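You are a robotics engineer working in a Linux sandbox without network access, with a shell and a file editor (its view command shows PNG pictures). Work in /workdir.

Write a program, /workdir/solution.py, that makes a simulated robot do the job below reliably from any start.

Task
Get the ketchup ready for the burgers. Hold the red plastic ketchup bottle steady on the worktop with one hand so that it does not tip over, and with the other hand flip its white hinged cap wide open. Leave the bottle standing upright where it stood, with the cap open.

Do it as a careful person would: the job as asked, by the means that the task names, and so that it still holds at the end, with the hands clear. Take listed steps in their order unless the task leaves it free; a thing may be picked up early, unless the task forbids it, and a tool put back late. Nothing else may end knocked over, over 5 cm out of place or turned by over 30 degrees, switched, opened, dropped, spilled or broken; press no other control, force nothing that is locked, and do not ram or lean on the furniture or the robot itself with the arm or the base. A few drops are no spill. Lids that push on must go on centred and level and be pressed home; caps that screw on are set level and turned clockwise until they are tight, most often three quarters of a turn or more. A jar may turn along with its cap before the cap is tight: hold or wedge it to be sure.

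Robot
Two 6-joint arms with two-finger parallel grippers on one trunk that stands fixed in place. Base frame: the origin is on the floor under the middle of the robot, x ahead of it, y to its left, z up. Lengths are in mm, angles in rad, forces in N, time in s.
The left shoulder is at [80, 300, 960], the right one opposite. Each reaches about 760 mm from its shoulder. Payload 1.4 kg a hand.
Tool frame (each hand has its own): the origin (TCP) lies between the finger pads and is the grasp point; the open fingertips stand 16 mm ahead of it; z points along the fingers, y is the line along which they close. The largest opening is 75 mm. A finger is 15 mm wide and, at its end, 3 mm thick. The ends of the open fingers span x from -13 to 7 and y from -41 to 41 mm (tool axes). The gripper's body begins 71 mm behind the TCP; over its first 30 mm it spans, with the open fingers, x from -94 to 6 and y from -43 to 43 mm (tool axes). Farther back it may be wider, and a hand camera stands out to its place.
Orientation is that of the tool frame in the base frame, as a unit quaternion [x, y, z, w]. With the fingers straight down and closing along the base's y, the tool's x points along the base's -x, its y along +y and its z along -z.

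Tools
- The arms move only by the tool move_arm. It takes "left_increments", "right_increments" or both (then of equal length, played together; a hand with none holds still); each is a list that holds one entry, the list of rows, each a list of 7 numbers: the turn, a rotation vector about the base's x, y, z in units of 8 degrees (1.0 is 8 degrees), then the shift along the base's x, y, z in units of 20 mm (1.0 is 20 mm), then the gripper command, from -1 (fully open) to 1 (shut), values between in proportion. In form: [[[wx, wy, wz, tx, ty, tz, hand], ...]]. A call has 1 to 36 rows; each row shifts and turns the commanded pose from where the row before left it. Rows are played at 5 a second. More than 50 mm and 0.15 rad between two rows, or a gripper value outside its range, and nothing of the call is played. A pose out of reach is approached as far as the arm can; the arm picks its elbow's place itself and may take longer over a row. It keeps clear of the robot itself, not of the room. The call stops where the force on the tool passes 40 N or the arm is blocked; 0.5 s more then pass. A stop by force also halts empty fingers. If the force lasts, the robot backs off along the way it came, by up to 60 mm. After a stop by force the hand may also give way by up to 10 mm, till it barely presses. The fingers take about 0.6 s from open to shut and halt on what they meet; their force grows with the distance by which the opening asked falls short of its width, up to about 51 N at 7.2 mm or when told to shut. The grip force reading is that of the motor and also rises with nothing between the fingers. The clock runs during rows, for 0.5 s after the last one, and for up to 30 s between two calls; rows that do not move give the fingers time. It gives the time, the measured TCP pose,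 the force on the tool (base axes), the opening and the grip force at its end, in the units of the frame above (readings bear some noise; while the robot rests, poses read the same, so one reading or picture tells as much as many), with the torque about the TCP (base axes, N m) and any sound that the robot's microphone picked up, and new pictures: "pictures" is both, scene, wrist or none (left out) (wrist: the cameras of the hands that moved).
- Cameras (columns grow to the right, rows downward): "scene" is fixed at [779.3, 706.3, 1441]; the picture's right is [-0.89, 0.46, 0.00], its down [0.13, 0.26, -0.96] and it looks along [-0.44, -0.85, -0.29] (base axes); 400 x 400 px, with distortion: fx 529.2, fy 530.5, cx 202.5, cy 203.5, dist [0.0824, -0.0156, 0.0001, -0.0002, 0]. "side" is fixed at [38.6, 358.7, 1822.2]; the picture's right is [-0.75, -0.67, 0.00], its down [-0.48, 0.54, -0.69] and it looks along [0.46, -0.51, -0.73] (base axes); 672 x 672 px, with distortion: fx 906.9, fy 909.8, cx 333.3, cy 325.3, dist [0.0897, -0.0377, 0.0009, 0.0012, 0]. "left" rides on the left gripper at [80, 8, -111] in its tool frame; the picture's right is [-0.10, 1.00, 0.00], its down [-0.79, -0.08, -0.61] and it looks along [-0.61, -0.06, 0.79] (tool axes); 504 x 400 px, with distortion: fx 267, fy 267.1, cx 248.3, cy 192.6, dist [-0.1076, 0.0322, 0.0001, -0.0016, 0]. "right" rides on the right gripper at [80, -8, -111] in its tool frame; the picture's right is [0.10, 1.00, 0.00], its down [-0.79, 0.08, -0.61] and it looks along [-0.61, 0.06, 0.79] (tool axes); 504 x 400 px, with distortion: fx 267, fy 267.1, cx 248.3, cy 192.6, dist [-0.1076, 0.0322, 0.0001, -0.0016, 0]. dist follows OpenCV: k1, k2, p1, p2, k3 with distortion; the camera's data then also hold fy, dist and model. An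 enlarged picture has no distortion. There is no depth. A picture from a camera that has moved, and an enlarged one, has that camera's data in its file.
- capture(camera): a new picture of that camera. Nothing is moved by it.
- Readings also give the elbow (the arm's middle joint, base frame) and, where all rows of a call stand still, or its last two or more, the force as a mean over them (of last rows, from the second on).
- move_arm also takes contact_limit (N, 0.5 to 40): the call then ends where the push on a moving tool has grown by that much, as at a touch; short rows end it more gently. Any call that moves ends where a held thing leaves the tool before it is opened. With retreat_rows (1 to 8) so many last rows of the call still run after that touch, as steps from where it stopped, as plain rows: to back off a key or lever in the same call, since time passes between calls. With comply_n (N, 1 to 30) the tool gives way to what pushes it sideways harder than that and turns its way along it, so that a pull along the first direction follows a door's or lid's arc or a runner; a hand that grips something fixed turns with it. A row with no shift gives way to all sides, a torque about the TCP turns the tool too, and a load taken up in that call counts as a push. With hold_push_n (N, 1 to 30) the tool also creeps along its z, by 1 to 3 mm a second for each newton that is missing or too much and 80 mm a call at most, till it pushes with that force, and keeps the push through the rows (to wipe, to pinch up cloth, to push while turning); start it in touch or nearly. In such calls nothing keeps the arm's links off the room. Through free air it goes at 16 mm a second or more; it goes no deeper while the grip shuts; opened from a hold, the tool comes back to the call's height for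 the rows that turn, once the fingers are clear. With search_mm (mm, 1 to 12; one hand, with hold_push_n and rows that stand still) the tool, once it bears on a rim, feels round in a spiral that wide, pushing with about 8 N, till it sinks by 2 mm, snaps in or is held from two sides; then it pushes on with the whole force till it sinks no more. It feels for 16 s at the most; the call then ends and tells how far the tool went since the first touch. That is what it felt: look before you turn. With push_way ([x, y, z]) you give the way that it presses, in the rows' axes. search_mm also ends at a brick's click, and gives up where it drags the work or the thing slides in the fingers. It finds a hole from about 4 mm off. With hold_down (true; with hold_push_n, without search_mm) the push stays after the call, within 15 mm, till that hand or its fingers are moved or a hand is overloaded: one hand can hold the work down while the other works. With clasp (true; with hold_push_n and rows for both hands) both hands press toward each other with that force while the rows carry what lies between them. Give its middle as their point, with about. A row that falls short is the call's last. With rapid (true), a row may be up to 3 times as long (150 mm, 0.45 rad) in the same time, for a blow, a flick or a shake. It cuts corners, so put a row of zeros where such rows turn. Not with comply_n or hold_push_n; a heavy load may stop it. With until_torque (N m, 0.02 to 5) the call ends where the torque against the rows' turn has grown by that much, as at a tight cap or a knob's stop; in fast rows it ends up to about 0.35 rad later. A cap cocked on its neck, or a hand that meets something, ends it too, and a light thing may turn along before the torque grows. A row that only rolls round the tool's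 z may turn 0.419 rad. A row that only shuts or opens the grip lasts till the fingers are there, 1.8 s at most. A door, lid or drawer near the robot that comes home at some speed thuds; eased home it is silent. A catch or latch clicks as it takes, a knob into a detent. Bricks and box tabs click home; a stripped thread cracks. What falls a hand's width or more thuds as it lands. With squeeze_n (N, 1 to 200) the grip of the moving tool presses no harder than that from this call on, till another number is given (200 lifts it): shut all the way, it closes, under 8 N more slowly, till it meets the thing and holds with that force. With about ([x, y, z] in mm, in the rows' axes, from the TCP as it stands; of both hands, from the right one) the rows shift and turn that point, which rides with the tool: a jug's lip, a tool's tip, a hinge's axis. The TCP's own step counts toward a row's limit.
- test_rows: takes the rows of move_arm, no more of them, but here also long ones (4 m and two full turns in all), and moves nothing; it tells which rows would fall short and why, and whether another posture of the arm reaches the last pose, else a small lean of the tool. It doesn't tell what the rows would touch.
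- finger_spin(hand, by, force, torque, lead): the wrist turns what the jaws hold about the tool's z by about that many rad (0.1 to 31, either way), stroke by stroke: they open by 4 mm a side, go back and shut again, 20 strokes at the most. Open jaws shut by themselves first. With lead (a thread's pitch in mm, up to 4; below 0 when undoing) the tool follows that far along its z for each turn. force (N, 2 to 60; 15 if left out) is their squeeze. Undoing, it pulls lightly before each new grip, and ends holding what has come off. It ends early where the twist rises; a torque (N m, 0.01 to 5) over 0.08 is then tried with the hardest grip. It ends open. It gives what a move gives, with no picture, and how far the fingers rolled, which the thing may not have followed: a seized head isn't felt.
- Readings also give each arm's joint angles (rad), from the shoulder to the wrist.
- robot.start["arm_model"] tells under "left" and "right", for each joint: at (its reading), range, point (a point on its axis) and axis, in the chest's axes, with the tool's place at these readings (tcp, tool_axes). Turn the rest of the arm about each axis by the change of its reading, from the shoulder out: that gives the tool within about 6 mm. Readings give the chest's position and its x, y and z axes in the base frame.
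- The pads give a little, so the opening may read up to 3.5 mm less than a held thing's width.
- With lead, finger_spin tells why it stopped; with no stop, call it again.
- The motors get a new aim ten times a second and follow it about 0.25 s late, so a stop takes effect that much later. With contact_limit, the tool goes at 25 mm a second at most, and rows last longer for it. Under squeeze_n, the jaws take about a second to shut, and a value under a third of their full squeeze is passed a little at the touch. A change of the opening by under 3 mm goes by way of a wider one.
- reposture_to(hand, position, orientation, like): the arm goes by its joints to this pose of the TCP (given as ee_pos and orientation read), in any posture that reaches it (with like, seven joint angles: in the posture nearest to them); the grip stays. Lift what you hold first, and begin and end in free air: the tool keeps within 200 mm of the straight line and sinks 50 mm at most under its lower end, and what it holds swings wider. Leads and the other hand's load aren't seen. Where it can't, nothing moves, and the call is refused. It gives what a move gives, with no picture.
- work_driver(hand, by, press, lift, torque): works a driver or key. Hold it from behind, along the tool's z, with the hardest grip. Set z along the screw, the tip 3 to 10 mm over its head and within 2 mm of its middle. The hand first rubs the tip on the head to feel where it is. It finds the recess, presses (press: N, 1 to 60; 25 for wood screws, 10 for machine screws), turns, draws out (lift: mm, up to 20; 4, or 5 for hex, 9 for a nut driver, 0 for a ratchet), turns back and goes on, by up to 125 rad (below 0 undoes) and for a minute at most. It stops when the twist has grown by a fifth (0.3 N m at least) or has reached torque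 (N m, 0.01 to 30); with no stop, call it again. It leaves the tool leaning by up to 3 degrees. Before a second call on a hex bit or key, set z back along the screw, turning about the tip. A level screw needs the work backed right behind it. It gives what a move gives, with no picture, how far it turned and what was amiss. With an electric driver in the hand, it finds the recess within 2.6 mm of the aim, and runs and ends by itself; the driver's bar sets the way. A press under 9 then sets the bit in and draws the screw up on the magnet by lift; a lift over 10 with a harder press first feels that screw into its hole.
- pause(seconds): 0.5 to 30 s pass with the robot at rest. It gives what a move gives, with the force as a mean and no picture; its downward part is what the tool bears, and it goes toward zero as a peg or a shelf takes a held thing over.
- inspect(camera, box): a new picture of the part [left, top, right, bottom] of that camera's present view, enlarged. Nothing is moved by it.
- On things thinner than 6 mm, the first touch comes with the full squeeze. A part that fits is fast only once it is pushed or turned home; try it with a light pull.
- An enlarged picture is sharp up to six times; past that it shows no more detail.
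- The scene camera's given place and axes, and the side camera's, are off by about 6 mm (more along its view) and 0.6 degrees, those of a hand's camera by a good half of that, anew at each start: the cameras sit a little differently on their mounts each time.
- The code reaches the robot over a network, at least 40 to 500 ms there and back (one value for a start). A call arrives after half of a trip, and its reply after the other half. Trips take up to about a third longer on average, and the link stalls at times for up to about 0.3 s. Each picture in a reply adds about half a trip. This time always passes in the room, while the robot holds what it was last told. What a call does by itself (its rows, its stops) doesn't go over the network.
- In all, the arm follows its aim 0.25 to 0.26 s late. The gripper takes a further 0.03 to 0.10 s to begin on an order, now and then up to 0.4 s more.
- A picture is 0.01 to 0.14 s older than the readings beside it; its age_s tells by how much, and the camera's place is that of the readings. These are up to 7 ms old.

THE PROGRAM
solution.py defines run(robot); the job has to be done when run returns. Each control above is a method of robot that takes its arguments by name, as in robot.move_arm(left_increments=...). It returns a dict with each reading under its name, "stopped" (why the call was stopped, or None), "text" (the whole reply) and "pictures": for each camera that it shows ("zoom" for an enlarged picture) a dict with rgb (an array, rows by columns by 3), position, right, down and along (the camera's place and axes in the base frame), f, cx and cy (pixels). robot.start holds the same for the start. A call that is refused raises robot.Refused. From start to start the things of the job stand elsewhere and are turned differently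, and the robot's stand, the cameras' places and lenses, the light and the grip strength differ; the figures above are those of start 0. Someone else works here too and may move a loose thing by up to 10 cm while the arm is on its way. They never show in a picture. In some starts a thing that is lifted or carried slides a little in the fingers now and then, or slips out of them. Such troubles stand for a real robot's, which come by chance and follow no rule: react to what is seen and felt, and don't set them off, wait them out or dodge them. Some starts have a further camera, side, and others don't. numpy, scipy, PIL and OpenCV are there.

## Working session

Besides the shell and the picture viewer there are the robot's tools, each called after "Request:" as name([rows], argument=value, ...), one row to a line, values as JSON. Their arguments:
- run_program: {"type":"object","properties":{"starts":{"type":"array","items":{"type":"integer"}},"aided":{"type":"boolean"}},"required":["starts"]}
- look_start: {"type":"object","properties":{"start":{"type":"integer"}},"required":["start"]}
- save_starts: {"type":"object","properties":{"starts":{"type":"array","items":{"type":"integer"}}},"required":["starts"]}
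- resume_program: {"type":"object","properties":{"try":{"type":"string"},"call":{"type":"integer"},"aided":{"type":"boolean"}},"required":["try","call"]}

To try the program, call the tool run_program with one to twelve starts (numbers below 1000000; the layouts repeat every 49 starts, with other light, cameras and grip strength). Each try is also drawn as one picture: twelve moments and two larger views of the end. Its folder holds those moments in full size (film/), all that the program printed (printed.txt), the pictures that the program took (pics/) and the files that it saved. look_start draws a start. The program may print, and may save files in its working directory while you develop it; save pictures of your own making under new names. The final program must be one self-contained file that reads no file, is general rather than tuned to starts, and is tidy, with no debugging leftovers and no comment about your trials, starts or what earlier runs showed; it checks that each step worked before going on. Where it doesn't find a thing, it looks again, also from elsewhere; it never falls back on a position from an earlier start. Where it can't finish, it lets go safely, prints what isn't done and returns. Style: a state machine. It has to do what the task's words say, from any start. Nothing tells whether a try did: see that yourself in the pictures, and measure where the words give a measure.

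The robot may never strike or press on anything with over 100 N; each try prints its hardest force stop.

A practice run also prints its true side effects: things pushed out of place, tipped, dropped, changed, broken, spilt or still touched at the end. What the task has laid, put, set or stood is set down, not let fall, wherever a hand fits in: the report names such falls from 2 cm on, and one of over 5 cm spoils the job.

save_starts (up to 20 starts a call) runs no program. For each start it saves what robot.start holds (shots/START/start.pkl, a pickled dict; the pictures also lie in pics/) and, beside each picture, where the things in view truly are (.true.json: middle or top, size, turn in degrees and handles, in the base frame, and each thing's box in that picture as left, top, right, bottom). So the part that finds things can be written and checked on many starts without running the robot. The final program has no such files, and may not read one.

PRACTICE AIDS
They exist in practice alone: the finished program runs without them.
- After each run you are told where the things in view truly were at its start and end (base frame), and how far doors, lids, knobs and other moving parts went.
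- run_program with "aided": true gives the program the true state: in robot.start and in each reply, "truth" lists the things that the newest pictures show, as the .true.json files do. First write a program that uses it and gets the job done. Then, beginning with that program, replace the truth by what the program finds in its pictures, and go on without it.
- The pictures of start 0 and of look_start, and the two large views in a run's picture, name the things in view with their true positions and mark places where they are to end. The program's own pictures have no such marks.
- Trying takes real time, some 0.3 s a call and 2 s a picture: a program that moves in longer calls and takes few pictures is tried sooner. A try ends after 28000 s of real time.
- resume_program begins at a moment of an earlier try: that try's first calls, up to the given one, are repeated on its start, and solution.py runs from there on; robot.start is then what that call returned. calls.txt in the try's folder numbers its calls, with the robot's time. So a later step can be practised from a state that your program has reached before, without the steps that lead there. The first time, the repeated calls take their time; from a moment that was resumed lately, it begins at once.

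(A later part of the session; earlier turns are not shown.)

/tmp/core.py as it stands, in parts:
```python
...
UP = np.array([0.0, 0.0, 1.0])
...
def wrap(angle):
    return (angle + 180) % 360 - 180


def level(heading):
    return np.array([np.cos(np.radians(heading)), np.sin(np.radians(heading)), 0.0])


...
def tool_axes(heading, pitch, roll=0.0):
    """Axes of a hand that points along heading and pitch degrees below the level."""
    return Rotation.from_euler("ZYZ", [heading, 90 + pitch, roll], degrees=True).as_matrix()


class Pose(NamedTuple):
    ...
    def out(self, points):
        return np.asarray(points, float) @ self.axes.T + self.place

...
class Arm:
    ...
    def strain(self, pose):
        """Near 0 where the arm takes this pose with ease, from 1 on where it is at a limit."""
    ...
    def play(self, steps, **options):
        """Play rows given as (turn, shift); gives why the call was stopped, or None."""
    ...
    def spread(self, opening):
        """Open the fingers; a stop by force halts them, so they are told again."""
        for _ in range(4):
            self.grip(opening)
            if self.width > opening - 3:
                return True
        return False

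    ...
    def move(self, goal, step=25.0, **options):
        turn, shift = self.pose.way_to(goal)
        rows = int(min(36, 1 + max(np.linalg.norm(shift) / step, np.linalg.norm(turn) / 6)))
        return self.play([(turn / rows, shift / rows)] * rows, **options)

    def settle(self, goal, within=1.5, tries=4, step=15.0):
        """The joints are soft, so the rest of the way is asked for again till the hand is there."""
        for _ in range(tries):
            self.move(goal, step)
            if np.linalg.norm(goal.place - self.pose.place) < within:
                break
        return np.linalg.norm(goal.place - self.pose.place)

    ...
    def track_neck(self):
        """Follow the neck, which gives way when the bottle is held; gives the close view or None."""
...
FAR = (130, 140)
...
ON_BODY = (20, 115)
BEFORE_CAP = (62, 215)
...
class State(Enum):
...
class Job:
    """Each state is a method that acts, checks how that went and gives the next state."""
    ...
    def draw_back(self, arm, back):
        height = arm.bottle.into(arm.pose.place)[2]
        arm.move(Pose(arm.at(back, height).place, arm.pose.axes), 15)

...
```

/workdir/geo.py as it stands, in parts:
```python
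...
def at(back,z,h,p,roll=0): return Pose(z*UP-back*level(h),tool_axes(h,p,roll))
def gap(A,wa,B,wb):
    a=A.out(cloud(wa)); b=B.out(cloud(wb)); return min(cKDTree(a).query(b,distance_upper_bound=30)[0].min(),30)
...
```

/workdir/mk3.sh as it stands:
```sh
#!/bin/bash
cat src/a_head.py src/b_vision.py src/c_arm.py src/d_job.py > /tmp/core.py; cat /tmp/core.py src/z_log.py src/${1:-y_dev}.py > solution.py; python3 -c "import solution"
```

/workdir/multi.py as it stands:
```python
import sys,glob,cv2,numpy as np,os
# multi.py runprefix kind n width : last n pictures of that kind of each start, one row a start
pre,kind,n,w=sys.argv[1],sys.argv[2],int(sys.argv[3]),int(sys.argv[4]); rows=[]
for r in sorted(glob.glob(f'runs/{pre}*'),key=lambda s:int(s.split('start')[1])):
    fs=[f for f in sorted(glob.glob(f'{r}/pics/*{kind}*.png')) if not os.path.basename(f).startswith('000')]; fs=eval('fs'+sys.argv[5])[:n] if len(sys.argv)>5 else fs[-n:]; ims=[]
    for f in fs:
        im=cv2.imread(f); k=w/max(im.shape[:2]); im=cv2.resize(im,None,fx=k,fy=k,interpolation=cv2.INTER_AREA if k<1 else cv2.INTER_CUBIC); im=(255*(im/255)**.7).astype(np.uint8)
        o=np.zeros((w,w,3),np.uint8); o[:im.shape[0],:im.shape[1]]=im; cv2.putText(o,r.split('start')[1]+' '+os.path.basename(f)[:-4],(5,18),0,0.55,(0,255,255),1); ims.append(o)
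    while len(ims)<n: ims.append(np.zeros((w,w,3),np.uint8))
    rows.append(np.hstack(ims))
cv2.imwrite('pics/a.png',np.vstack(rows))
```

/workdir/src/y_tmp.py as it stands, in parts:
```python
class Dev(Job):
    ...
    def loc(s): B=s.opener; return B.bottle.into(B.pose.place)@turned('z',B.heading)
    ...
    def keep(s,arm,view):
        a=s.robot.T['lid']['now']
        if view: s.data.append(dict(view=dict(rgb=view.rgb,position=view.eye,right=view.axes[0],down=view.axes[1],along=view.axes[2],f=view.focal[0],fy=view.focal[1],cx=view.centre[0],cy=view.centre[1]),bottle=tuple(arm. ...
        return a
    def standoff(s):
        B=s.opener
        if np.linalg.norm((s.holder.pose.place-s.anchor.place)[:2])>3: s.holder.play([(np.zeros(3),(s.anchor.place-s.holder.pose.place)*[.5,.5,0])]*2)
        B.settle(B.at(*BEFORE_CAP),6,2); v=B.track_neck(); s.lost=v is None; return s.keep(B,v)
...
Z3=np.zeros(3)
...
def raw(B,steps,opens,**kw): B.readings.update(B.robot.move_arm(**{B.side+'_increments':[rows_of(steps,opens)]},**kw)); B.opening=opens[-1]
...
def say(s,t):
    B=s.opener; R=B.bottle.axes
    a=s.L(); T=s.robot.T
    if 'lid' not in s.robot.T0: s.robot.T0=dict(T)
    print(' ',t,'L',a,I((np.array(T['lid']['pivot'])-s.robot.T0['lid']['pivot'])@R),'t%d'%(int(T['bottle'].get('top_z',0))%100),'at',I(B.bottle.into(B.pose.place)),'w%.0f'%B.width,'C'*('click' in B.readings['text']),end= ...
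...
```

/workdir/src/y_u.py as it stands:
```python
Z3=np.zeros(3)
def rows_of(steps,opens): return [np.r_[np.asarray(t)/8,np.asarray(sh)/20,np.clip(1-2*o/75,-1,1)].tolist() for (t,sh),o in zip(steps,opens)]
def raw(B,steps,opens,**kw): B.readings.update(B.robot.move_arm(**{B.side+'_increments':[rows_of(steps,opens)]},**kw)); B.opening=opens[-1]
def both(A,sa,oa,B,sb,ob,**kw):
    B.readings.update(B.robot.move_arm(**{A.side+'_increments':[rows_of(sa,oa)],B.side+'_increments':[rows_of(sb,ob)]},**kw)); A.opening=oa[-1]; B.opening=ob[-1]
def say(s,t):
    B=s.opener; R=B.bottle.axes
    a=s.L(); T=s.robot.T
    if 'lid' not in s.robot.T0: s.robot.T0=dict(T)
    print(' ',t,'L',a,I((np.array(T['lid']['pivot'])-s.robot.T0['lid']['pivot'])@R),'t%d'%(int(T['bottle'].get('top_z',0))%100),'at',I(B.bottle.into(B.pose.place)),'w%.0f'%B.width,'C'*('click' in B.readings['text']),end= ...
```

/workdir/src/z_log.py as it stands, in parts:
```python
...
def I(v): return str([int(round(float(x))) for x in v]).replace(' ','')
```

```bash
cd /workdir; cat > t_gap.py <<'E'
from geo import *
def tip(y,z,h,p,past):
    ax=tool_axes(h,p); return Pose(np.array([past,y,z])-ax@[6.5,0,16],ax)   # lower corner of the tip
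for bz,bb,bp,bh in ((150,10,0,270),(150,16,0,270),(145,12,0,270),(145,12,-10,270),(150,10,0,255)):
    H=at(bb,bz,bh,bp)
    print(bz,bb,bp,bh,'lift',[int(gap(H,54,tip(-22,172,h,p,3),2)) for h in (0,15) for p in (0,15)],'push',{(h,p):[int(gap(H,54,tip(y,z,h,p,2),2)) for y,z in ((25,206),(32,205),(40,205),(48,210))] for h in (0,15) for p in (0,15,28)})
E
python3 t_gap.py
```

```text
150 10 0 270 lift [10, 17, 18, 23] push {(0, 0): [0, 0, 0, 0], (0, 15): [1, 0, 0, 0], (0, 28): [2, 0, 0, 0], (15, 0): [7, 1, 0, 0], (15, 15): [12, 5, 0, 0], (15, 28): [14, 8, 1, 0]}
150 16 0 270 lift [15, 21, 23, 28] push {(0, 0): [0, 0, 0, 0], (0, 15): [5, 1, 0, 0], (0, 28): [7, 1, 0, 0], (15, 0): [12, 6, 0, 0], (15, 15): [17, 11, 4, 0], (15, 28): [20, 13, 6, 1]}
145 12 0 270 lift [15, 22, 23, 28] push {(0, 0): [1, 0, 0, 0], (0, 15): [3, 0, 0, 0], (0, 28): [5, 0, 0, 0], (15, 0): [11, 5, 0, 0], (15, 15): [16, 10, 3, 0], (15, 28): [19, 12, 5, 0]}
145 12 -10 270 lift [16, 24, 23, 29] push {(0, 0): [10, 5, 1, 0], (0, 15): [17, 11, 4, 1], (0, 28): [22, 16, 8, 5], (15, 0): [22, 16, 10, 7], (15, 15): [28, 22, 16, 12], (15, 28): [30, 25, 19, 14]}
150 10 0 255 lift [17, 23, 24, 28] push {(0, 0): [8, 2, 0, 0], (0, 15): [12, 6, 0, 0], (0, 28): [14, 8, 1, 0], (15, 0): [14, 8, 2, 0], (15, 15): [17, 10, 3, 0], (15, 28): [18, 11, 4, 0]}
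```

```bash
cd /workdir; cat > src/y_plan.py <<'E'
def assign(s,hi,end,skew,apart,pitch):
    s.holder,s.opener=s.arms[hi],s.arms[1-hi]
    s.holder.heading=end+skew; s.opener.heading=end+skew+(apart if hi==0 else -apart); s.holder.pitch,s.opener.pitch=0,pitch
def awkwardness(s,c):
    s.assign(*c); hi,end,skew,apart,pitch=c; delta=abs(wrap(s.opener.heading-skew-90))
    cost=.015*abs(skew)-.002*pitch+.025*abs(delta-WANT)
    for arm,places in ((s.holder,((100,130),ON_BODY)),(s.opener,((100,160),BEFORE_CAP,(0,180),(0,230)))):
        st=max(arm.strain(arm.at(*p)) for p in places); cost+=st**3*.5+20*max(st-.88,0)
        if cost>9: return cost+9
    return cost
def plan(s):
    c=min(product((0,1),(0,180),range(-20,21,5),range(90,200,10),(0,10,20)),key=s.awkwardness); s.assign(*c); s.delta=abs(wrap(s.opener.heading-c[2]-90)); print(c,'delta',s.delta); return State.APPROACH
Dev.assign=assign; Dev.awkwardness=awkwardness; Dev.plan=plan
E
cat > src/y_r8.py <<'E'
WANT=90; FAR=(115,140)
def hold(s):
    B=s.opener; B.opening=64; s.spot=(3,181)
    B.settle(B.at(45,s.spot[1]+2),3,2); B.track_neck(); B.settle(B.at(*s.spot),2,3); s.robot.T0=dict(s.robot.T)
    s.anchor=s.holder.pose; return Job.hold(s)
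def pinch(s,k):
    B=s.opener
    if k: B.opening=64; B.settle(B.at(45,s.spot[1]+2),3,2); B.track_neck(); B.settle(B.at(*s.spot),2,3)
    print(' H',I(s.loc()),end='')
    B.opening=24; B.play([(Z3,Z3)]*2+[(Z3,18*UP)]*4,squeeze_n=200); say(s,''); B.opening=64
    B.play([(Z3,15*UP)]); B.spread(64); s.draw_back(B,62); a=s.standoff(); print(' ->',a); return a
def examine(s):
    for k in range(4):
        a=pinch(s,k)
        if a>45: break
    return State.END
Dev.hold=hold; Dev.examine=examine
E
cat src/y_rand.py src/y_u.py src/y_plan.py src/y_r8.py > src/y_tmp.py; ./mk3.sh y_tmp
```

```text
(no output)
```

Request:
run_program(starts=[14,16,44,37,28,45,25,43,42,36], aided=true)

```text
start 14: the program ran to its end; ended at 54 s after 58 calls; force stops 2, the hardest at 40 N; side effects: ketchup is still touched; picture: runs/044_start14/film.png
truly, at the start (base frame, mm): tomato ketchup bottle middle [465.0, -37.0, 1008.0], turned 78.0 degrees; tomato ketchup bottle flip lid middle [465.0, -37.0, 1110.0], turned to -0.0 degrees (shut 0.0, open 150.0); kitchen roll middle [528.0, -467.0, 1025.0], turned -60.0 degrees
truly, at the end (base frame, mm): tomato ketchup bottle middle [465.0, -33.0, 1009.0]; tomato ketchup bottle flip lid middle [443.0, -23.0, 1126.0], turned to 95.8 degrees (shut 0.0, open 150.0); bun top middle [781.0, 119.0, 931.0]; serving platter middle [782.0, 175.0, 920.0], turned -90.0 degrees; kitchen roll middle [528.0, -467.0, 1025.0], turned -60.0 degrees; bun top middle [781.0, 232.0, 931.0]
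truly, parts that move: tomato ketchup bottle flip lid turns from 0 (shut) to 150 (open) degrees: -0 at the start, -0 to 96.3 on the way, 95.8 at the end
(1, 0, 0, 160, 20) delta 110
 H [-2,1,184] F!    L 9.8 [1,-6,0] t9 at [0,-10,219] w24 C; -> 35.7
 H [-2,3,182] F!    L 8.2 [9,3,0] t10 at [26,12,184] w25 C; -> 95.8

start 16: the program ran to its end; ended at 78 s after 87 calls; force stops 3, the hardest at 42 N; side effects: ketchup tipped; ketchup was pushed out of place; picture: runs/044_start16/film.png
truly, at the start (base frame, mm): tomato ketchup bottle middle [498.0, 55.0, 1008.0], turned 86.0 degrees; tomato ketchup bottle flip lid middle [498.0, 55.0, 1110.0], turned to -0.0 degrees (shut 0.0, open 150.0); kitchen roll middle [478.0, -417.0, 1025.0], turned -60.0 degrees; dish brush middle [450.0, -625.0, 930.0], turned -78.0 degrees; bun top middle [731.0, 282.0, 931.0]; serving platter middle [732.0, 225.0, 920.0], turned -90.0 degrees; tongs middle [668.0, 566.0, 925.0], turned 92.0 degrees; bun top middle [731.0, 169.0, 931.0]
truly, at the end (base frame, mm): tomato ketchup bottle middle [634.0, -445.0, 934.0]; tomato ketchup bottle flip lid middle [578.0, -361.0, 932.0], turned to -0.0 degrees (shut 0.0, open 150.0); bun top middle [731.0, 169.0, 931.0]; serving platter middle [732.0, 225.0, 920.0], turned -90.0 degrees; bun top middle [731.0, 282.0, 931.0]
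truly, parts that move: tomato ketchup bottle flip lid turns from 0 (shut) to 150 (open) degrees: -0 at the start, -0 to 37.2 on the way, -0 at the end
(1, 0, 0, 170, 20) delta 100
 H [-3,-1,181] F!    L 23.2 [-1,-2,0] t10 at [6,-5,223] w24 C; -> 37.0
 H [-3,0,182] F!    L 22.8 [-2,2,0] t11 at [2,6,186] w41 ; -> 23.8
 H [-3,1,179] F!    L 0.2 [87,0,-41] t74 at [67,-1,200] w29 C; -> -0.0
 H [-3,-1,181]   L -0.0 [-400,-147,-155] t61 at [3,1,254] w24 ; -> -0.0

start 44: the program ran to its end; ended at 57 s after 59 calls; force stops 0; side effects: ketchup is still touched; picture: runs/044_start44/film.png
truly, at the start (base frame, mm): tomato ketchup bottle middle [504.0, -130.0, 1008.0], turned 76.0 degrees; tomato ketchup bottle flip lid middle [504.0, -130.0, 1110.0], turned to -0.0 degrees (shut 0.0, open 150.0); kitchen roll middle [528.0, -467.0, 1025.0], turned -60.0 degrees
truly, at the end (base frame, mm): tomato ketchup bottle middle [502.0, -130.0, 1008.0]; tomato ketchup bottle flip lid middle [485.0, -126.0, 1125.0], turned to 66.5 degrees (shut 0.0, open 150.0); kitchen roll middle [528.0, -467.0, 1025.0], turned -60.0 degrees; bun top middle [781.0, 119.0, 931.0]; serving platter middle [782.0, 175.0, 920.0], turned -90.0 degrees; bun top middle [781.0, 232.0, 931.0]
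truly, parts that move: tomato ketchup bottle flip lid turns from 0 (shut) to 150 (open) degrees: -0 at the start, -0 to 66.5 on the way, 66.5 at the end
(0, 180, 10, 170, 20) delta 100
 H [-2,0,185]   L 8.4 [0,1,-1] t10 at [8,0,218] w24 C; -> 21.7
 H [-4,0,179]   L 66.4 [0,5,-2] t8 at [3,5,241] w24 ; -> 66.5

start 37: the program ran to its end; ended at 97 s after 91 calls; force stops 3, the hardest at 40 N; side effects: ketchup is still touched; picture: runs/044_start37/film.png
truly, at the start (base frame, mm): tomato ketchup bottle middle [514.0, 63.0, 1008.0], turned 79.0 degrees; tomato ketchup bottle flip lid middle [514.0, 63.0, 1110.0], turned to -0.0 degrees (shut 0.0, open 150.0); kitchen roll middle [428.0, -367.0, 1025.0], turned -60.0 degrees; dish brush middle [400.0, -575.0, 930.0], turned -78.0 degrees; washing-up liquid middle [410.0, -750.0, 979.0], turned -90.0 degrees; bun top middle [681.0, 332.0, 931.0]; serving platter middle [682.0, 275.0, 920.0], turned -90.0 degrees; bun top middle [681.0, 219.0, 931.0]
truly, at the end (base frame, mm): tomato ketchup bottle middle [510.0, 67.0, 1008.0]; tomato ketchup bottle flip lid middle [512.0, 69.0, 1115.0], turned to 18.1 degrees (shut 0.0, open 150.0); bun top middle [681.0, 219.0, 931.0]; serving platter middle [682.0, 275.0, 920.0], turned -90.0 degrees; bun top middle [681.0, 332.0, 931.0]; mayonnaise tub middle [828.0, -147.0, 946.0], turned -90.0 degrees; kitchen roll middle [428.0, -367.0, 1025.0], turned -60.0 degrees; chopping board middle [845.0, -221.0, 920.0], turned -88.0 degrees
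truly, parts that move: tomato ketchup bottle flip lid turns from 0 (shut) to 150 (open) degrees: -0 at the start, -0.1 to 36.9 on the way, 18.1 at the end; washing-up liquid pump slides from 0 (shut) to 13 (open) mm: -0 at the start, -0 to -0 on the way, -0 at the end
(1, 0, 5, 160, 20) delta 110
 H [-3,1,182]   L 36.9 [-8,-5,-1] t7 at [17,5,201] w23 ; -> 36.5
 H [-2,2,177] F!    L 0.4 [3,8,-3] t4 at [25,23,185] w30 C; -> 0.3
 H [-2,2,184] F!    L 2.9 [1,-3,-2] t5 at [3,-9,187] w38 ; -> 0.3
 H [-2,2,181] F!    L 6.3 [4,-5,-1] t6 at [6,-8,181] w37 ; -> 18.1

start 28: the program ran to its end; ended at 51 s after 41 calls; force stops 1, the hardest at 40 N; side effects: ketchup is still touched; picture: runs/044_start28/film.png
truly, at the start (base frame, mm): tomato ketchup bottle middle [497.0, -63.0, 1008.0], turned 114.0 degrees; tomato ketchup bottle flip lid middle [497.0, -63.0, 1110.0], turned to -0.0 degrees (shut 0.0, open 150.0); kitchen roll middle [478.0, -417.0, 1025.0], turned -60.0 degrees; dish brush middle [450.0, -625.0, 930.0], turned -78.0 degrees; bun top middle [731.0, 282.0, 931.0]; serving platter middle [732.0, 225.0, 920.0], turned -90.0 degrees; bun top middle [731.0, 169.0, 931.0]
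truly, at the end (base frame, mm): tomato ketchup bottle middle [500.0, -61.0, 1008.0]; tomato ketchup bottle flip lid middle [494.0, -63.0, 1124.0], turned to 53.7 degrees (shut 0.0, open 150.0); kitchen roll middle [478.0, -417.0, 1025.0], turned -60.0 degrees; bun top middle [731.0, 169.0, 931.0]; serving platter middle [732.0, 225.0, 920.0], turned -90.0 degrees; bun top middle [731.0, 282.0, 931.0]; mayonnaise tub middle [878.0, -197.0, 946.0], turned -90.0 degrees
truly, parts that move: tomato ketchup bottle flip lid turns from 0 (shut) to 150 (open) degrees: -0 at the start, -0 to 53.7 on the way, 53.7 at the end
(0, 180, -15, 160, 20) delta 110
 H [-3,-1,182] F!    L 14.1 [5,-8,0] t12 at [-4,-6,193] w38 C; -> 53.7

start 45: the program ran to its end; ended at 64 s after 57 calls; force stops 0; side effects: ketchup is still touched; picture: runs/044_start45/film.png
truly, at the start (base frame, mm): tomato ketchup bottle middle [533.0, -59.0, 1008.0], turned 110.0 degrees; tomato ketchup bottle flip lid middle [533.0, -59.0, 1110.0], turned to -0.0 degrees (shut 0.0, open 150.0); kitchen roll middle [528.0, -367.0, 1025.0], turned -60.0 degrees; dish brush middle [500.0, -575.0, 930.0], turned -78.0 degrees
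truly, at the end (base frame, mm): tomato ketchup bottle middle [530.0, -65.0, 1008.0]; tomato ketchup bottle flip lid middle [514.0, -69.0, 1127.0], turned to 80.9 degrees (shut 0.0, open 150.0); kitchen roll middle [563.0, -374.0, 1025.0], turned -70.0 degrees; bun top middle [781.0, 219.0, 931.0]; serving platter middle [782.0, 275.0, 920.0], turned -90.0 degrees; mayonnaise tub middle [928.0, -147.0, 946.0], turned -90.0 degrees
truly, parts that move: tomato ketchup bottle flip lid turns from 0 (shut) to 150 (open) degrees: -0 at the start, -0 to 80.9 on the way, 80.9 at the end
(0, 180, -10, 160, 10) delta 110
 H [-3,-2,181]   L 22.4 [2,5,-1] t11 at [-6,-2,248] w24 ; -> 22.6
 H [-3,1,180]   L 17.0 [-6,8,0] t10 at [-7,6,188] w27 ; -> 80.9

start 25: the program ran to its end; ended at 125 s after 90 calls; force stops 0; side effects: ketchup tipped; ketchup is still touched; picture: runs/044_start25/film.png
truly, at the start (base frame, mm): tomato ketchup bottle middle [526.0, 9.0, 1008.0], turned 49.0 degrees; tomato ketchup bottle flip lid middle [526.0, 9.0, 1110.0], turned to -0.0 degrees (shut 0.0, open 150.0); kitchen roll middle [578.0, -417.0, 1025.0], turned -60.0 degrees; dish brush middle [550.0, -625.0, 930.0], turned -78.0 degrees; bun top middle [831.0, 282.0, 931.0]; serving platter middle [832.0, 225.0, 920.0], turned -90.0 degrees
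truly, at the end (base frame, mm): tomato ketchup bottle middle [515.0, -1.0, 1005.0]; tomato ketchup bottle flip lid middle [550.0, 67.0, 1070.0], turned to -0.0 degrees (shut 0.0, open 150.0); bun top middle [831.0, 169.0, 931.0]; serving platter middle [832.0, 225.0, 920.0], turned -90.0 degrees; bun top middle [831.0, 282.0, 931.0]; kitchen roll middle [578.0, -417.0, 1025.0], turned -60.0 degrees
truly, parts that move: tomato ketchup bottle flip lid turns from 0 (shut) to 150 (open) degrees: -0 at the start, -0 to 0.3 on the way, -0 at the end
(1, 0, 15, 150, 10) delta 120
 H [-3,0,181]   L -0.0 [-10,-20,4] t34 at [11,-6,184] w24 ; -> -0.0
 H [-3,1,180]   L -0.0 [1,-15,-1] t21 at [18,-11,224] w24 ; -> -0.0
 H [-2,0,182]   L -0.0 [2,-21,20] t45 at [17,-4,195] w24 ; -> -0.0
 H [-2,1,184]   L -0.0 [59,21,-38] t92 at [-6,6,194] w24 ; -> -0.0

start 43: the program ran to its end; ended at 51 s after 41 calls; force stops 1, the hardest at 40 N; side effects: ketchup is still touched; picture: runs/044_start43/film.png
truly, at the start (base frame, mm): tomato ketchup bottle middle [468.0, 19.0, 1008.0], turned -76.0 degrees; tomato ketchup bottle flip lid middle [468.0, 19.0, 1110.0], turned to -0.0 degrees (shut 0.0, open 150.0); kitchen roll middle [478.0, -417.0, 1025.0], turned -60.0 degrees; bun top middle [731.0, 282.0, 931.0]; serving platter middle [732.0, 225.0, 920.0], turned -90.0 degrees; tongs middle [668.0, 566.0, 925.0], turned 92.0 degrees; bun top middle [731.0, 169.0, 931.0]
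truly, at the end (base frame, mm): tomato ketchup bottle middle [466.0, 18.0, 1008.0]; tomato ketchup bottle flip lid middle [483.0, 22.0, 1126.0], turned to 73.5 degrees (shut 0.0, open 150.0); bun top middle [731.0, 169.0, 931.0]; serving platter middle [732.0, 225.0, 920.0], turned -90.0 degrees; bun top middle [731.0, 282.0, 931.0]; kitchen roll middle [478.0, -417.0, 1025.0], turned -60.0 degrees
truly, parts that move: tomato ketchup bottle flip lid turns from 0 (shut) to 150 (open) degrees: -0 at the start, -0 to 73.7 on the way, 73.5 at the end
(0, 0, 0, 160, 20) delta 70
 H [-4,1,180] F!    L 5.3 [2,-7,-1] t8 at [-21,-5,209] w24 C; -> 73.5

start 42: the program ran to its end; ended at 59 s after 57 calls; force stops 0; side effects: ketchup is still touched; picture: runs/044_start42/film.png
truly, at the start (base frame, mm): tomato ketchup bottle middle [520.0, -13.0, 1008.0], turned -110.0 degrees; tomato ketchup bottle flip lid middle [520.0, -13.0, 1110.0], turned to -0.0 degrees (shut 0.0, open 150.0); kitchen roll middle [478.0, -417.0, 1025.0], turned -60.0 degrees; dish brush middle [450.0, -625.0, 930.0], turned -78.0 degrees; bun top middle [731.0, 282.0, 931.0]; serving platter middle [732.0, 225.0, 920.0], turned -90.0 degrees; bun top middle [731.0, 169.0, 931.0]
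truly, at the end (base frame, mm): tomato ketchup bottle middle [525.0, -17.0, 1009.0]; tomato ketchup bottle flip lid middle [528.0, -9.0, 1124.0], turned to 48.9 degrees (shut 0.0, open 150.0); bun top middle [731.0, 169.0, 931.0]; serving platter middle [732.0, 225.0, 920.0], turned -90.0 degrees; bun top middle [731.0, 282.0, 931.0]; kitchen roll middle [478.0, -417.0, 1025.0], turned -60.0 degrees; mayonnaise tub middle [878.0, -197.0, 946.0], turned -90.0 degrees
truly, parts that move: tomato ketchup bottle flip lid turns from 0 (shut) to 150 (open) degrees: -0 at the start, -0 to 50.1 on the way, 48.9 at the end
(1, 180, 0, 150, 10) delta 60
 H [-2,0,180]   L 29.8 [1,-4,0] t10 at [1,-2,236] w24 C; -> 30.0
 H [-3,0,181]   L 49.2 [-10,7,6] t16 at [-10,14,205] w29 ; -> 48.9

start 36: the program ran to its end; ended at 74 s after 74 calls; force stops 2, the hardest at 40 N; side effects: ketchup is still touched; picture: runs/044_start36/film.png
truly, at the start (base frame, mm): tomato ketchup bottle middle [456.0, -41.0, 1008.0], turned -50.0 degrees; tomato ketchup bottle flip lid middle [456.0, -41.0, 1110.0], turned to -0.0 degrees (shut 0.0, open 150.0); kitchen roll middle [478.0, -417.0, 1025.0], turned -60.0 degrees; dish brush middle [450.0, -625.0, 930.0], turned -78.0 degrees; bun top middle [731.0, 282.0, 931.0]; serving platter middle [732.0, 225.0, 920.0], turned -90.0 degrees; tongs middle [668.0, 566.0, 925.0], turned 92.0 degrees; bun top middle [731.0, 169.0, 931.0]
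truly, at the end (base frame, mm): tomato ketchup bottle middle [448.0, -43.0, 1009.0]; tomato ketchup bottle flip lid middle [452.0, -38.0, 1128.0], turned to 72.8 degrees (shut 0.0, open 150.0); kitchen roll middle [478.0, -417.0, 1025.0], turned -60.0 degrees; bun top middle [731.0, 169.0, 931.0]; serving platter middle [732.0, 225.0, 920.0], turned -90.0 degrees; bun top middle [731.0, 282.0, 931.0]
truly, parts that move: tomato ketchup bottle flip lid turns from 0 (shut) to 150 (open) degrees: -0 at the start, -0 to 150 on the way, 72.8 at the end
(0, 0, -20, 160, 20) delta 70
 H [-3,1,181] F!    L 150.0 [-2,-43,1] t9 at [-55,-49,188] w24 ; F!  -> 0.4
 H [-3,0,183]   L 33.6 [4,-15,1] t9 at [-2,-4,232] w24 ; -> 33.7
 H [-3,-1,178]   L 72.8 [7,-15,1] t9 at [0,-3,242] w24 ; -> 72.8
```

```bash
cd /workdir; ls runs/044_start16; grep -n -i "stop" runs/044_start16/calls.txt runs/044_start36/calls.txt | cut -c1-420; python3 - <<'E'
import pickle,glob,re,collections
c=collections.Counter()
for f in glob.glob('runs/03[45]*/out.pkl'):
    for n,k,r in pickle.load(open(f,'rb')):
        if r.get('stopped'): c[re.sub(r'[\d.]+','#',r['stopped']).replace('left','right')]+=1
for k,v in c.items(): print(v,k)
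E
```

```text
calls.txt
film
film.png
lids.pkl
pics
printed.txt
res.pkl
solution.py
17 stopped in row # (right hand): the held thing right the tool; the commanded pose is now the measured one
4 stopped in row # (right hand): the force on the tool passed its limit at # N (the readings are from after the stop); the commanded pose is now the measured one
```

```bash
cd /workdir; tail -n +52 runs/044_start16/calls.txt | head -5 | cut -c1-300; python3 - <<'E'
import pickle,glob,re,collections
n0=0
for f in glob.glob('runs/0[23]*/out.pkl'):
    for n,k,r in pickle.load(open(f,'rb')):
        if 'back' in (r.get('stopped') or '') or 'backed' in r['text']:
            n0+=1
            if n0<3: print(f,len(list(k.values())[0][0]),list(k.values())[0][0][0],r['text'][:420])
print(n0)
for n,k,r in pickle.load(open('runs/035_start0/out.pkl','rb')):
    if 'held thing' in (r.get('stopped') or ''): print(k,r['stopped']); break
E
```

```text
52 50.9 s move_arm
53 51.9 s move_arm
54 51.9 s capture
55 52.0 s inspect
56 53.3 s move_armTraceback (most recent call last):
  File "<stdin>", line 4, in <module>
ValueError: not enough values to unpack (expected 3, got 2)
```

```bash
cd /workdir; python3 - <<'E'
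import pickle,glob,re,collections
n0=0;c=collections.Counter()
for f in sorted(glob.glob('runs/0[123]*/out.pkl')):
    try: L=[x for x in pickle.load(open(f,'rb')) if len(x)==3 and isinstance(x[2],dict)]
    except Exception: continue
    for n,k,r in L:
        if r.get('stopped'): c[re.sub(r'[\d.]+','#',r['stopped']).replace('left hand','right hand')]+=1
for k,v in c.items(): print(v,k)
for n,k,r in pickle.load(open('runs/035_start0/out.pkl','rb')):
    if 'held thing' in (r.get('stopped') or ''): print(k,r['stopped']); break
E
```

```text
15 stopped in row # (right hand): the force on the tool passed its limit at # N (the readings are from after the stop); the commanded pose is now the measured one
39 stopped in row # (right hand): the held thing left the tool; the commanded pose is now the measured one
1 stopped in row # (right hand): the arm was blocked (hand on the other arm); the commanded pose is now the measured one
1 stopped in row # (right hand): the force on the tool passed its limit at # N (the readings are from after the stop) (hand on the other arm); the commanded pose is now the measured one
{'right_increments': [[[0.0, 0.0, 0.0, 0.0, 0.0, 0.0, 0.30666666666666664], [0.0, 0.0, 0.0, 0.0, 0.0, 0.0, 0.30666666666666664]]], 'squeeze_n': 200} stopped in row 2 (right hand): the held thing left the tool; the commanded pose is now the measured one
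```

```bash
cd /workdir; cat > src/y_r8.py <<'E'
WANT=90; FAR=(110,150); ON_BODY=(6,112); SPOT=(3,181); W=28
def hold(s):
    B=s.opener; B.opening=60
    B.settle(B.at(45,SPOT[1]+2),3,2); B.track_neck(); B.settle(B.at(*SPOT),2,3); s.robot.T0=dict(s.robot.T)
    s.anchor=s.holder.pose; return Job.hold(s)
def pinch(s,k):
    B=s.opener
    if k: B.opening=60; B.settle(B.at(45,SPOT[1]+2),3,2); B.track_neck(); B.settle(B.at(*SPOT),2,3)
    print(' H',I(s.loc()),end='')
    raw(B,[(Z3,Z3)]*2+[(Z3,10*UP)]*2,[W,W,64,64],squeeze_n=200); print(' S' if B.readings['stopped'] else '',end=''); say(s,'')
    if B.width<55: B.play([(Z3,15*UP)]); B.spread(64)
    s.draw_back(B,62); a=s.standoff(); print(' ->',a); return a
def finger(s,y,z,past=0,pitch=None):
    B=s.opener; axes=B.at(0,0,pitch).axes; side=np.sign(level(s.holder.heading)[0])
    return Pose(B.bottle.out([past*level(B.heading)[0],y,z])-axes@[6.5,side*39,16],axes)
def lift(s):
    B=s.opener; B.opening=75; Y=B.bottle.axes[:,1]; p=min(B.pitch,10)
    B.settle(finger(s,-34,176,-15,p),3,2); B.track_neck(); B.settle(finger(s,-22,172,2,p),1.5,3); say(s,'under')
    B.play([(Z3,30*UP+8*Y)]*3); say(s,'lift'); s.draw_back(B,62); a=s.standoff(); print(' ->',a); return a
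def push(s):
    B=s.opener; B.opening=75
    B.settle(finger(s,-30,214,-10),4,2); B.settle(finger(s,-20,212,3),2,3); say(s,'pre'); B.settle(finger(s,30,213,3),4,2,8); say(s,'mid'); B.settle(finger(s,44,207,3),3,2,6); say(s,'end')
    B.move(finger(s,20,250,-5)); s.draw_back(B,75); a=s.standoff(); print(' ->',a); return a
def examine(s):
    for k in range(4):
        a=pinch(s,k)
        if a>5: break
    else: return State.END
    for k in range(4):
        if a>140: break
        a=lift(s) if a<55 else push(s)
    return State.RELEASE
def verify(s):
    A=s.holder; A.settle(A.at(100,205),5,2); s.keep(A,A.track_neck()); return State.END
Dev.hold=hold; Dev.examine=examine; Dev.verify=verify
E
cat src/y_rand.py src/y_u.py src/y_plan.py src/y_r8.py > src/y_tmp.py; ./mk3.sh y_tmp
```

```text
(no output)
```

Request:
run_program(starts=[14,16,44,37,28,43,42,36], aided=true)

```text
start 14: the program ran to its end; ended at 88 s after 97 calls; force stops 0; side effects: ketchup is still touched; picture: runs/045_start14/film.png
truly, at the start (base frame, mm): tomato ketchup bottle middle [465.0, -37.0, 1008.0], turned 78.0 degrees; tomato ketchup bottle flip lid middle [465.0, -37.0, 1110.0], turned to -0.0 degrees (shut 0.0, open 150.0); kitchen roll middle [528.0, -467.0, 1025.0], turned -60.0 degrees
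truly, at the end (base frame, mm): tomato ketchup bottle middle [465.0, -37.0, 1009.0]; tomato ketchup bottle flip lid middle [466.0, -38.0, 1110.0], turned to 0.8 degrees (shut 0.0, open 150.0); bun top middle [781.0, 119.0, 931.0]; serving platter middle [782.0, 175.0, 920.0], turned -90.0 degrees; bun top middle [781.0, 232.0, 931.0]; kitchen roll middle [528.0, -467.0, 1025.0], turned -60.0 degrees
truly, parts that move: tomato ketchup bottle flip lid turns from 0 (shut) to 150 (open) degrees: -0 at the start, -0 to 0.8 on the way, 0.8 at the end
(1, 0, 0, 160, 20) delta 110
(1, 0, 0, 160, 20) delta 110
 H [-2,1,177]   L 0.1 [-1,-5,-1] t23 at [5,3,205] w64 ; -> -0.0
 H [-2,0,180]   L -0.0 [-1,-10,0] t20 at [2,0,203] w64 C; -> -0.0
 H [-3,0,182]   L -0.0 [-1,-8,0] t23 at [2,-3,204] w64 ; -> -0.0
 H [-3,-2,181]   L 0.8 [-1,-2,-1] t8 at [5,-1,202] w64 ; -> 0.8

start 16: the program ran to its end; ended at 67 s after 68 calls; force stops 1, the hardest at 40 N; side effects: none; picture: runs/045_start16/film.png
truly, at the start (base frame, mm): tomato ketchup bottle middle [498.0, 55.0, 1008.0], turned 86.0 degrees; tomato ketchup bottle flip lid middle [498.0, 55.0, 1110.0], turned to -0.0 degrees (shut 0.0, open 150.0); kitchen roll middle [478.0, -417.0, 1025.0], turned -60.0 degrees; dish brush middle [450.0, -625.0, 930.0], turned -78.0 degrees; bun top middle [731.0, 282.0, 931.0]; serving platter middle [732.0, 225.0, 920.0], turned -90.0 degrees; tongs middle [668.0, 566.0, 925.0], turned 92.0 degrees; bun top middle [731.0, 169.0, 931.0]
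truly, at the end (base frame, mm): tomato ketchup bottle middle [498.0, 55.0, 1010.0]; tomato ketchup bottle flip lid middle [458.0, 58.0, 1113.0], turned to 150.0 degrees (shut 0.0, open 150.0); bun top middle [731.0, 169.0, 931.0]; serving platter middle [732.0, 225.0, 920.0], turned -90.0 degrees; bun top middle [731.0, 282.0, 931.0]; kitchen roll middle [478.0, -417.0, 1025.0], turned -60.0 degrees; mayonnaise tub middle [878.0, -197.0, 946.0], turned -90.0 degrees
truly, parts that move: tomato ketchup bottle flip lid turns from 0 (shut) to 150 (open) degrees: -0 at the start, -0 to 150 on the way, 150 at the end
(1, 0, 0, 170, 20) delta 100
 H [-3,-1,181] F!  S   L 3.4 [0,-5,-1] t7 at [7,-2,214] w28 C; -> 63.4
  pre L 63.4 [1,0,-2] t6 at [3,20,222] w75 ;  mid L 114.0 [1,1,-2] t6 at [4,68,226] w75 ;  end L 150.0 [1,1,-2] t6 at [2,85,222] w75 ; -> 150.0

start 44: the program ran to its end; ended at 68 s after 68 calls; force stops 1, the hardest at 40 N; side effects: none; picture: runs/045_start44/film.png
truly, at the start (base frame, mm): tomato ketchup bottle middle [504.0, -130.0, 1008.0], turned 76.0 degrees; tomato ketchup bottle flip lid middle [504.0, -130.0, 1110.0], turned to -0.0 degrees (shut 0.0, open 150.0); kitchen roll middle [528.0, -467.0, 1025.0], turned -60.0 degrees
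truly, at the end (base frame, mm): tomato ketchup bottle middle [503.0, -137.0, 1010.0]; tomato ketchup bottle flip lid middle [463.0, -134.0, 1113.0], turned to 150.0 degrees (shut 0.0, open 150.0); kitchen roll middle [528.0, -467.0, 1025.0], turned -60.0 degrees; bun top middle [781.0, 119.0, 931.0]; serving platter middle [782.0, 175.0, 920.0], turned -90.0 degrees; bun top middle [781.0, 232.0, 931.0]
truly, parts that move: tomato ketchup bottle flip lid turns from 0 (shut) to 150 (open) degrees: -0 at the start, -0 to 150 on the way, 150 at the end
(0, 180, 10, 170, 20) delta 100
 H [-4,-1,180] F!  S   L 7.4 [-2,-2,-1] t9 at [-4,0,218] w28 ; -> 56.5
  pre L 56.6 [2,2,-1] t9 at [-3,21,222] w75 ;  mid L 126.7 [2,2,-1] t9 at [-1,70,225] w75 ;  end L 150.0 [2,3,-1] t10 at [-1,85,225] w75 ; -> 150.0

start 37: the program ran to its end; ended at 99 s after 92 calls; force stops 0; side effects: none; picture: runs/045_start37/film.png
truly, at the start (base frame, mm): tomato ketchup bottle middle [514.0, 63.0, 1008.0], turned 79.0 degrees; tomato ketchup bottle flip lid middle [514.0, 63.0, 1110.0], turned to -0.0 degrees (shut 0.0, open 150.0); kitchen roll middle [428.0, -367.0, 1025.0], turned -60.0 degrees; dish brush middle [400.0, -575.0, 930.0], turned -78.0 degrees; washing-up liquid middle [410.0, -750.0, 979.0], turned -90.0 degrees; bun top middle [681.0, 332.0, 931.0]; serving platter middle [682.0, 275.0, 920.0], turned -90.0 degrees; bun top middle [681.0, 219.0, 931.0]
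truly, at the end (base frame, mm): tomato ketchup bottle middle [512.0, 63.0, 1010.0]; tomato ketchup bottle flip lid middle [473.0, 69.0, 1113.0], turned to 150.0 degrees (shut 0.0, open 150.0); bun top middle [681.0, 219.0, 931.0]; serving platter middle [682.0, 275.0, 920.0], turned -90.0 degrees; bun top middle [681.0, 332.0, 931.0]; kitchen roll middle [428.0, -367.0, 1025.0], turned -60.0 degrees; mayonnaise tub middle [828.0, -147.0, 946.0], turned -90.0 degrees; pale chopping board middle [841.0, -218.0, 911.0], turned -89.0 degrees; chopping board middle [845.0, -221.0, 920.0], turned -88.0 degrees
truly, parts that move: tomato ketchup bottle flip lid turns from 0 (shut) to 150 (open) degrees: -0 at the start, -0 to 150 on the way, 150 at the end; washing-up liquid pump slides from 0 (shut) to 13 (open) mm: -0 at the start, -0 to -0 on the way, -0 at the end
(1, 0, 5, 160, 20) delta 110
 H [-2,0,182]   L -0.0 [-3,-7,0] t29 at [1,0,203] w64 ; -> -0.0
 H [-2,1,179]   L -0.0 [-2,-8,0] t21 at [2,2,207] w64 ; -> -0.0
 H [-2,2,182]   L 57.6 [1,3,-2] t7 at [1,3,204] w64 ; -> 57.7
  pre L 57.8 [1,2,-2] t7 at [-4,24,224] w75 ;  mid L 125.6 [1,2,-2] t7 at [-4,68,225] w75 ;  end L 150.0 [1,2,-2] t7 at [-5,84,224] w75 ; -> 150.0

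start 28: the program ran to its end; ended at 92 s after 80 calls; force stops 0; side effects: none; picture: runs/045_start28/film.png
truly, at the start (base frame, mm): tomato ketchup bottle middle [497.0, -63.0, 1008.0], turned 114.0 degrees; tomato ketchup bottle flip lid middle [497.0, -63.0, 1110.0], turned to -0.0 degrees (shut 0.0, open 150.0); kitchen roll middle [478.0, -417.0, 1025.0], turned -60.0 degrees; dish brush middle [450.0, -625.0, 930.0], turned -78.0 degrees; bun top middle [731.0, 282.0, 931.0]; serving platter middle [732.0, 225.0, 920.0], turned -90.0 degrees; bun top middle [731.0, 169.0, 931.0]
truly, at the end (base frame, mm): tomato ketchup bottle middle [496.0, -67.0, 1010.0]; tomato ketchup bottle flip lid middle [459.0, -79.0, 1113.0], turned to 150.0 degrees (shut 0.0, open 150.0); kitchen roll middle [478.0, -417.0, 1025.0], turned -60.0 degrees; bun top middle [731.0, 169.0, 931.0]; serving platter middle [732.0, 225.0, 920.0], turned -90.0 degrees; bun top middle [731.0, 282.0, 931.0]
truly, parts that move: tomato ketchup bottle flip lid turns from 0 (shut) to 150 (open) degrees: -0 at the start, -0 to 150 on the way, 150 at the end
(0, 180, -15, 160, 20) delta 110
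 H [-2,-2,178]   L 54.0 [3,-3,0] t8 at [-4,-1,202] w65 ; -> 54.1
  under L 54.3 [4,-1,0] t8 at [1,19,181] w75 ;  lift L 91.9 [3,2,0] t9 at [7,48,271] w75 ; -> 91.9
  pre L 91.9 [4,0,0] t9 at [4,20,222] w75 ;  mid L 134.2 [4,0,0] t9 at [5,71,227] w75 ;  end L 150.0 [3,1,0] t9 at [5,85,224] w75 ; -> 150.0

start 43: the program ran to its end; ended at 77 s after 64 calls; force stops 1, the hardest at 40 N; side effects: none; picture: runs/045_start43/film.png
truly, at the start (base frame, mm): tomato ketchup bottle middle [468.0, 19.0, 1008.0], turned -76.0 degrees; tomato ketchup bottle flip lid middle [468.0, 19.0, 1110.0], turned to -0.0 degrees (shut 0.0, open 150.0); kitchen roll middle [478.0, -417.0, 1025.0], turned -60.0 degrees; bun top middle [731.0, 282.0, 931.0]; serving platter middle [732.0, 225.0, 920.0], turned -90.0 degrees; tongs middle [668.0, 566.0, 925.0], turned 92.0 degrees; bun top middle [731.0, 169.0, 931.0]
truly, at the end (base frame, mm): tomato ketchup bottle middle [467.0, 19.0, 1010.0]; tomato ketchup bottle flip lid middle [505.0, 29.0, 1113.0], turned to 150.0 degrees (shut 0.0, open 150.0); kitchen roll middle [478.0, -417.0, 1025.0], turned -60.0 degrees; bun top middle [731.0, 169.0, 931.0]; serving platter middle [732.0, 225.0, 920.0], turned -90.0 degrees; bun top middle [731.0, 282.0, 931.0]
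truly, parts that move: tomato ketchup bottle flip lid turns from 0 (shut) to 150 (open) degrees: -0 at the start, -0 to 150 on the way, 150 at the end
(0, 0, 0, 160, 20) delta 70
 H [0,1,183] F!  S   L 14.0 [2,-7,0] t9 at [-16,-6,213] w28 C; -> 57.6
  pre L 57.7 [2,-6,-2] t6 at [23,13,220] w75 ;  mid L 137.7 [4,-7,-1] t7 at [23,63,227] w75 ;  end L 150.0 [3,-7,-1] t7 at [21,77,229] w75 ; -> 150.0

start 42: the program ran to its end; ended at 68 s after 66 calls; force stops 1, the hardest at 40 N; side effects: none; picture: runs/045_start42/film.png
truly, at the start (base frame, mm): tomato ketchup bottle middle [520.0, -13.0, 1008.0], turned -110.0 degrees; tomato ketchup bottle flip lid middle [520.0, -13.0, 1110.0], turned to -0.0 degrees (shut 0.0, open 150.0); kitchen roll middle [478.0, -417.0, 1025.0], turned -60.0 degrees; dish brush middle [450.0, -625.0, 930.0], turned -78.0 degrees; bun top middle [731.0, 282.0, 931.0]; serving platter middle [732.0, 225.0, 920.0], turned -90.0 degrees; bun top middle [731.0, 169.0, 931.0]
truly, at the end (base frame, mm): tomato ketchup bottle middle [521.0, -4.0, 1010.0]; tomato ketchup bottle flip lid middle [558.0, -16.0, 1113.0], turned to 150.0 degrees (shut 0.0, open 150.0); kitchen roll middle [478.0, -417.0, 1025.0], turned -60.0 degrees; bun top middle [731.0, 169.0, 931.0]; serving platter middle [732.0, 225.0, 920.0], turned -90.0 degrees; bun top middle [731.0, 282.0, 931.0]; mayonnaise tub middle [878.0, -197.0, 946.0], turned -90.0 degrees
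truly, parts that move: tomato ketchup bottle flip lid turns from 0 (shut) to 150 (open) degrees: -0 at the start, -0 to 150 on the way, 150 at the end
(1, 180, 0, 150, 10) delta 60
 H [-3,1,180] F!  S   L 11.1 [14,-21,1] t12 at [41,-11,213] w38 C; -> 79.5
  pre L 79.5 [8,-9,1] t11 at [-30,8,220] w75 ;  mid L 130.3 [9,-10,1] t11 at [-30,57,225] w75 ;  end L 150.0 [8,-10,1] t11 at [-29,71,226] w75 ; -> 150.0

start 36: the program ran to its end; ended at 94 s after 105 calls; force stops 0; side effects: none; picture: runs/045_start36/film.png
truly, at the start (base frame, mm): tomato ketchup bottle middle [456.0, -41.0, 1008.0], turned -50.0 degrees; tomato ketchup bottle flip lid middle [456.0, -41.0, 1110.0], turned to -0.0 degrees (shut 0.0, open 150.0); kitchen roll middle [478.0, -417.0, 1025.0], turned -60.0 degrees; dish brush middle [450.0, -625.0, 930.0], turned -78.0 degrees; bun top middle [731.0, 282.0, 931.0]; serving platter middle [732.0, 225.0, 920.0], turned -90.0 degrees; tongs middle [668.0, 566.0, 925.0], turned 92.0 degrees; bun top middle [731.0, 169.0, 931.0]
truly, at the end (base frame, mm): tomato ketchup bottle middle [459.0, -38.0, 1009.0]; tomato ketchup bottle flip lid middle [468.0, -32.0, 1124.0], turned to 49.7 degrees (shut 0.0, open 150.0); kitchen roll middle [478.0, -417.0, 1025.0], turned -60.0 degrees; bun top middle [731.0, 169.0, 931.0]; serving platter middle [732.0, 225.0, 920.0], turned -90.0 degrees; bun top middle [731.0, 282.0, 931.0]
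truly, parts that move: tomato ketchup bottle flip lid turns from 0 (shut) to 150 (open) degrees: -0 at the start, -0 to 49.7 on the way, 49.7 at the end
(0, 0, -20, 160, 20) delta 70
 H [-3,2,180]   L 37.3 [5,3,0] t11 at [2,-3,207] w65 ; -> 36.5
  under L 36.6 [5,6,-1] t11 at [26,10,180] w75 ;  lift L 49.1 [5,8,-2] t8 at [27,35,270] w75 ; -> 49.2
  under L 49.3 [5,8,-2] t7 at [25,9,186] w75 ;  lift L 49.3 [5,8,-2] t7 at [27,32,277] w75 ; -> 49.4
  under L 49.4 [5,8,-2] t7 at [25,9,181] w75 ;  lift L 49.5 [5,8,-2] t7 at [26,32,270] w75 ; -> 49.5
  under L 49.6 [6,7,-2] t7 at [25,8,182] w75 ;  lift L 49.6 [7,7,-2] t8 at [28,32,273] w75 ; -> 49.7
```

```bash
cd /workdir; python3 multi.py 045 zoom 4 330 '[-4:]'; python3 -c "
import cv2;im=cv2.imread('pics/a.png');import numpy as np
cv2.imwrite('pics/a.png',np.vstack([im[330*i:330*i+262] for i in (1,3,5,7)]))"
```

```text
(no output)
```

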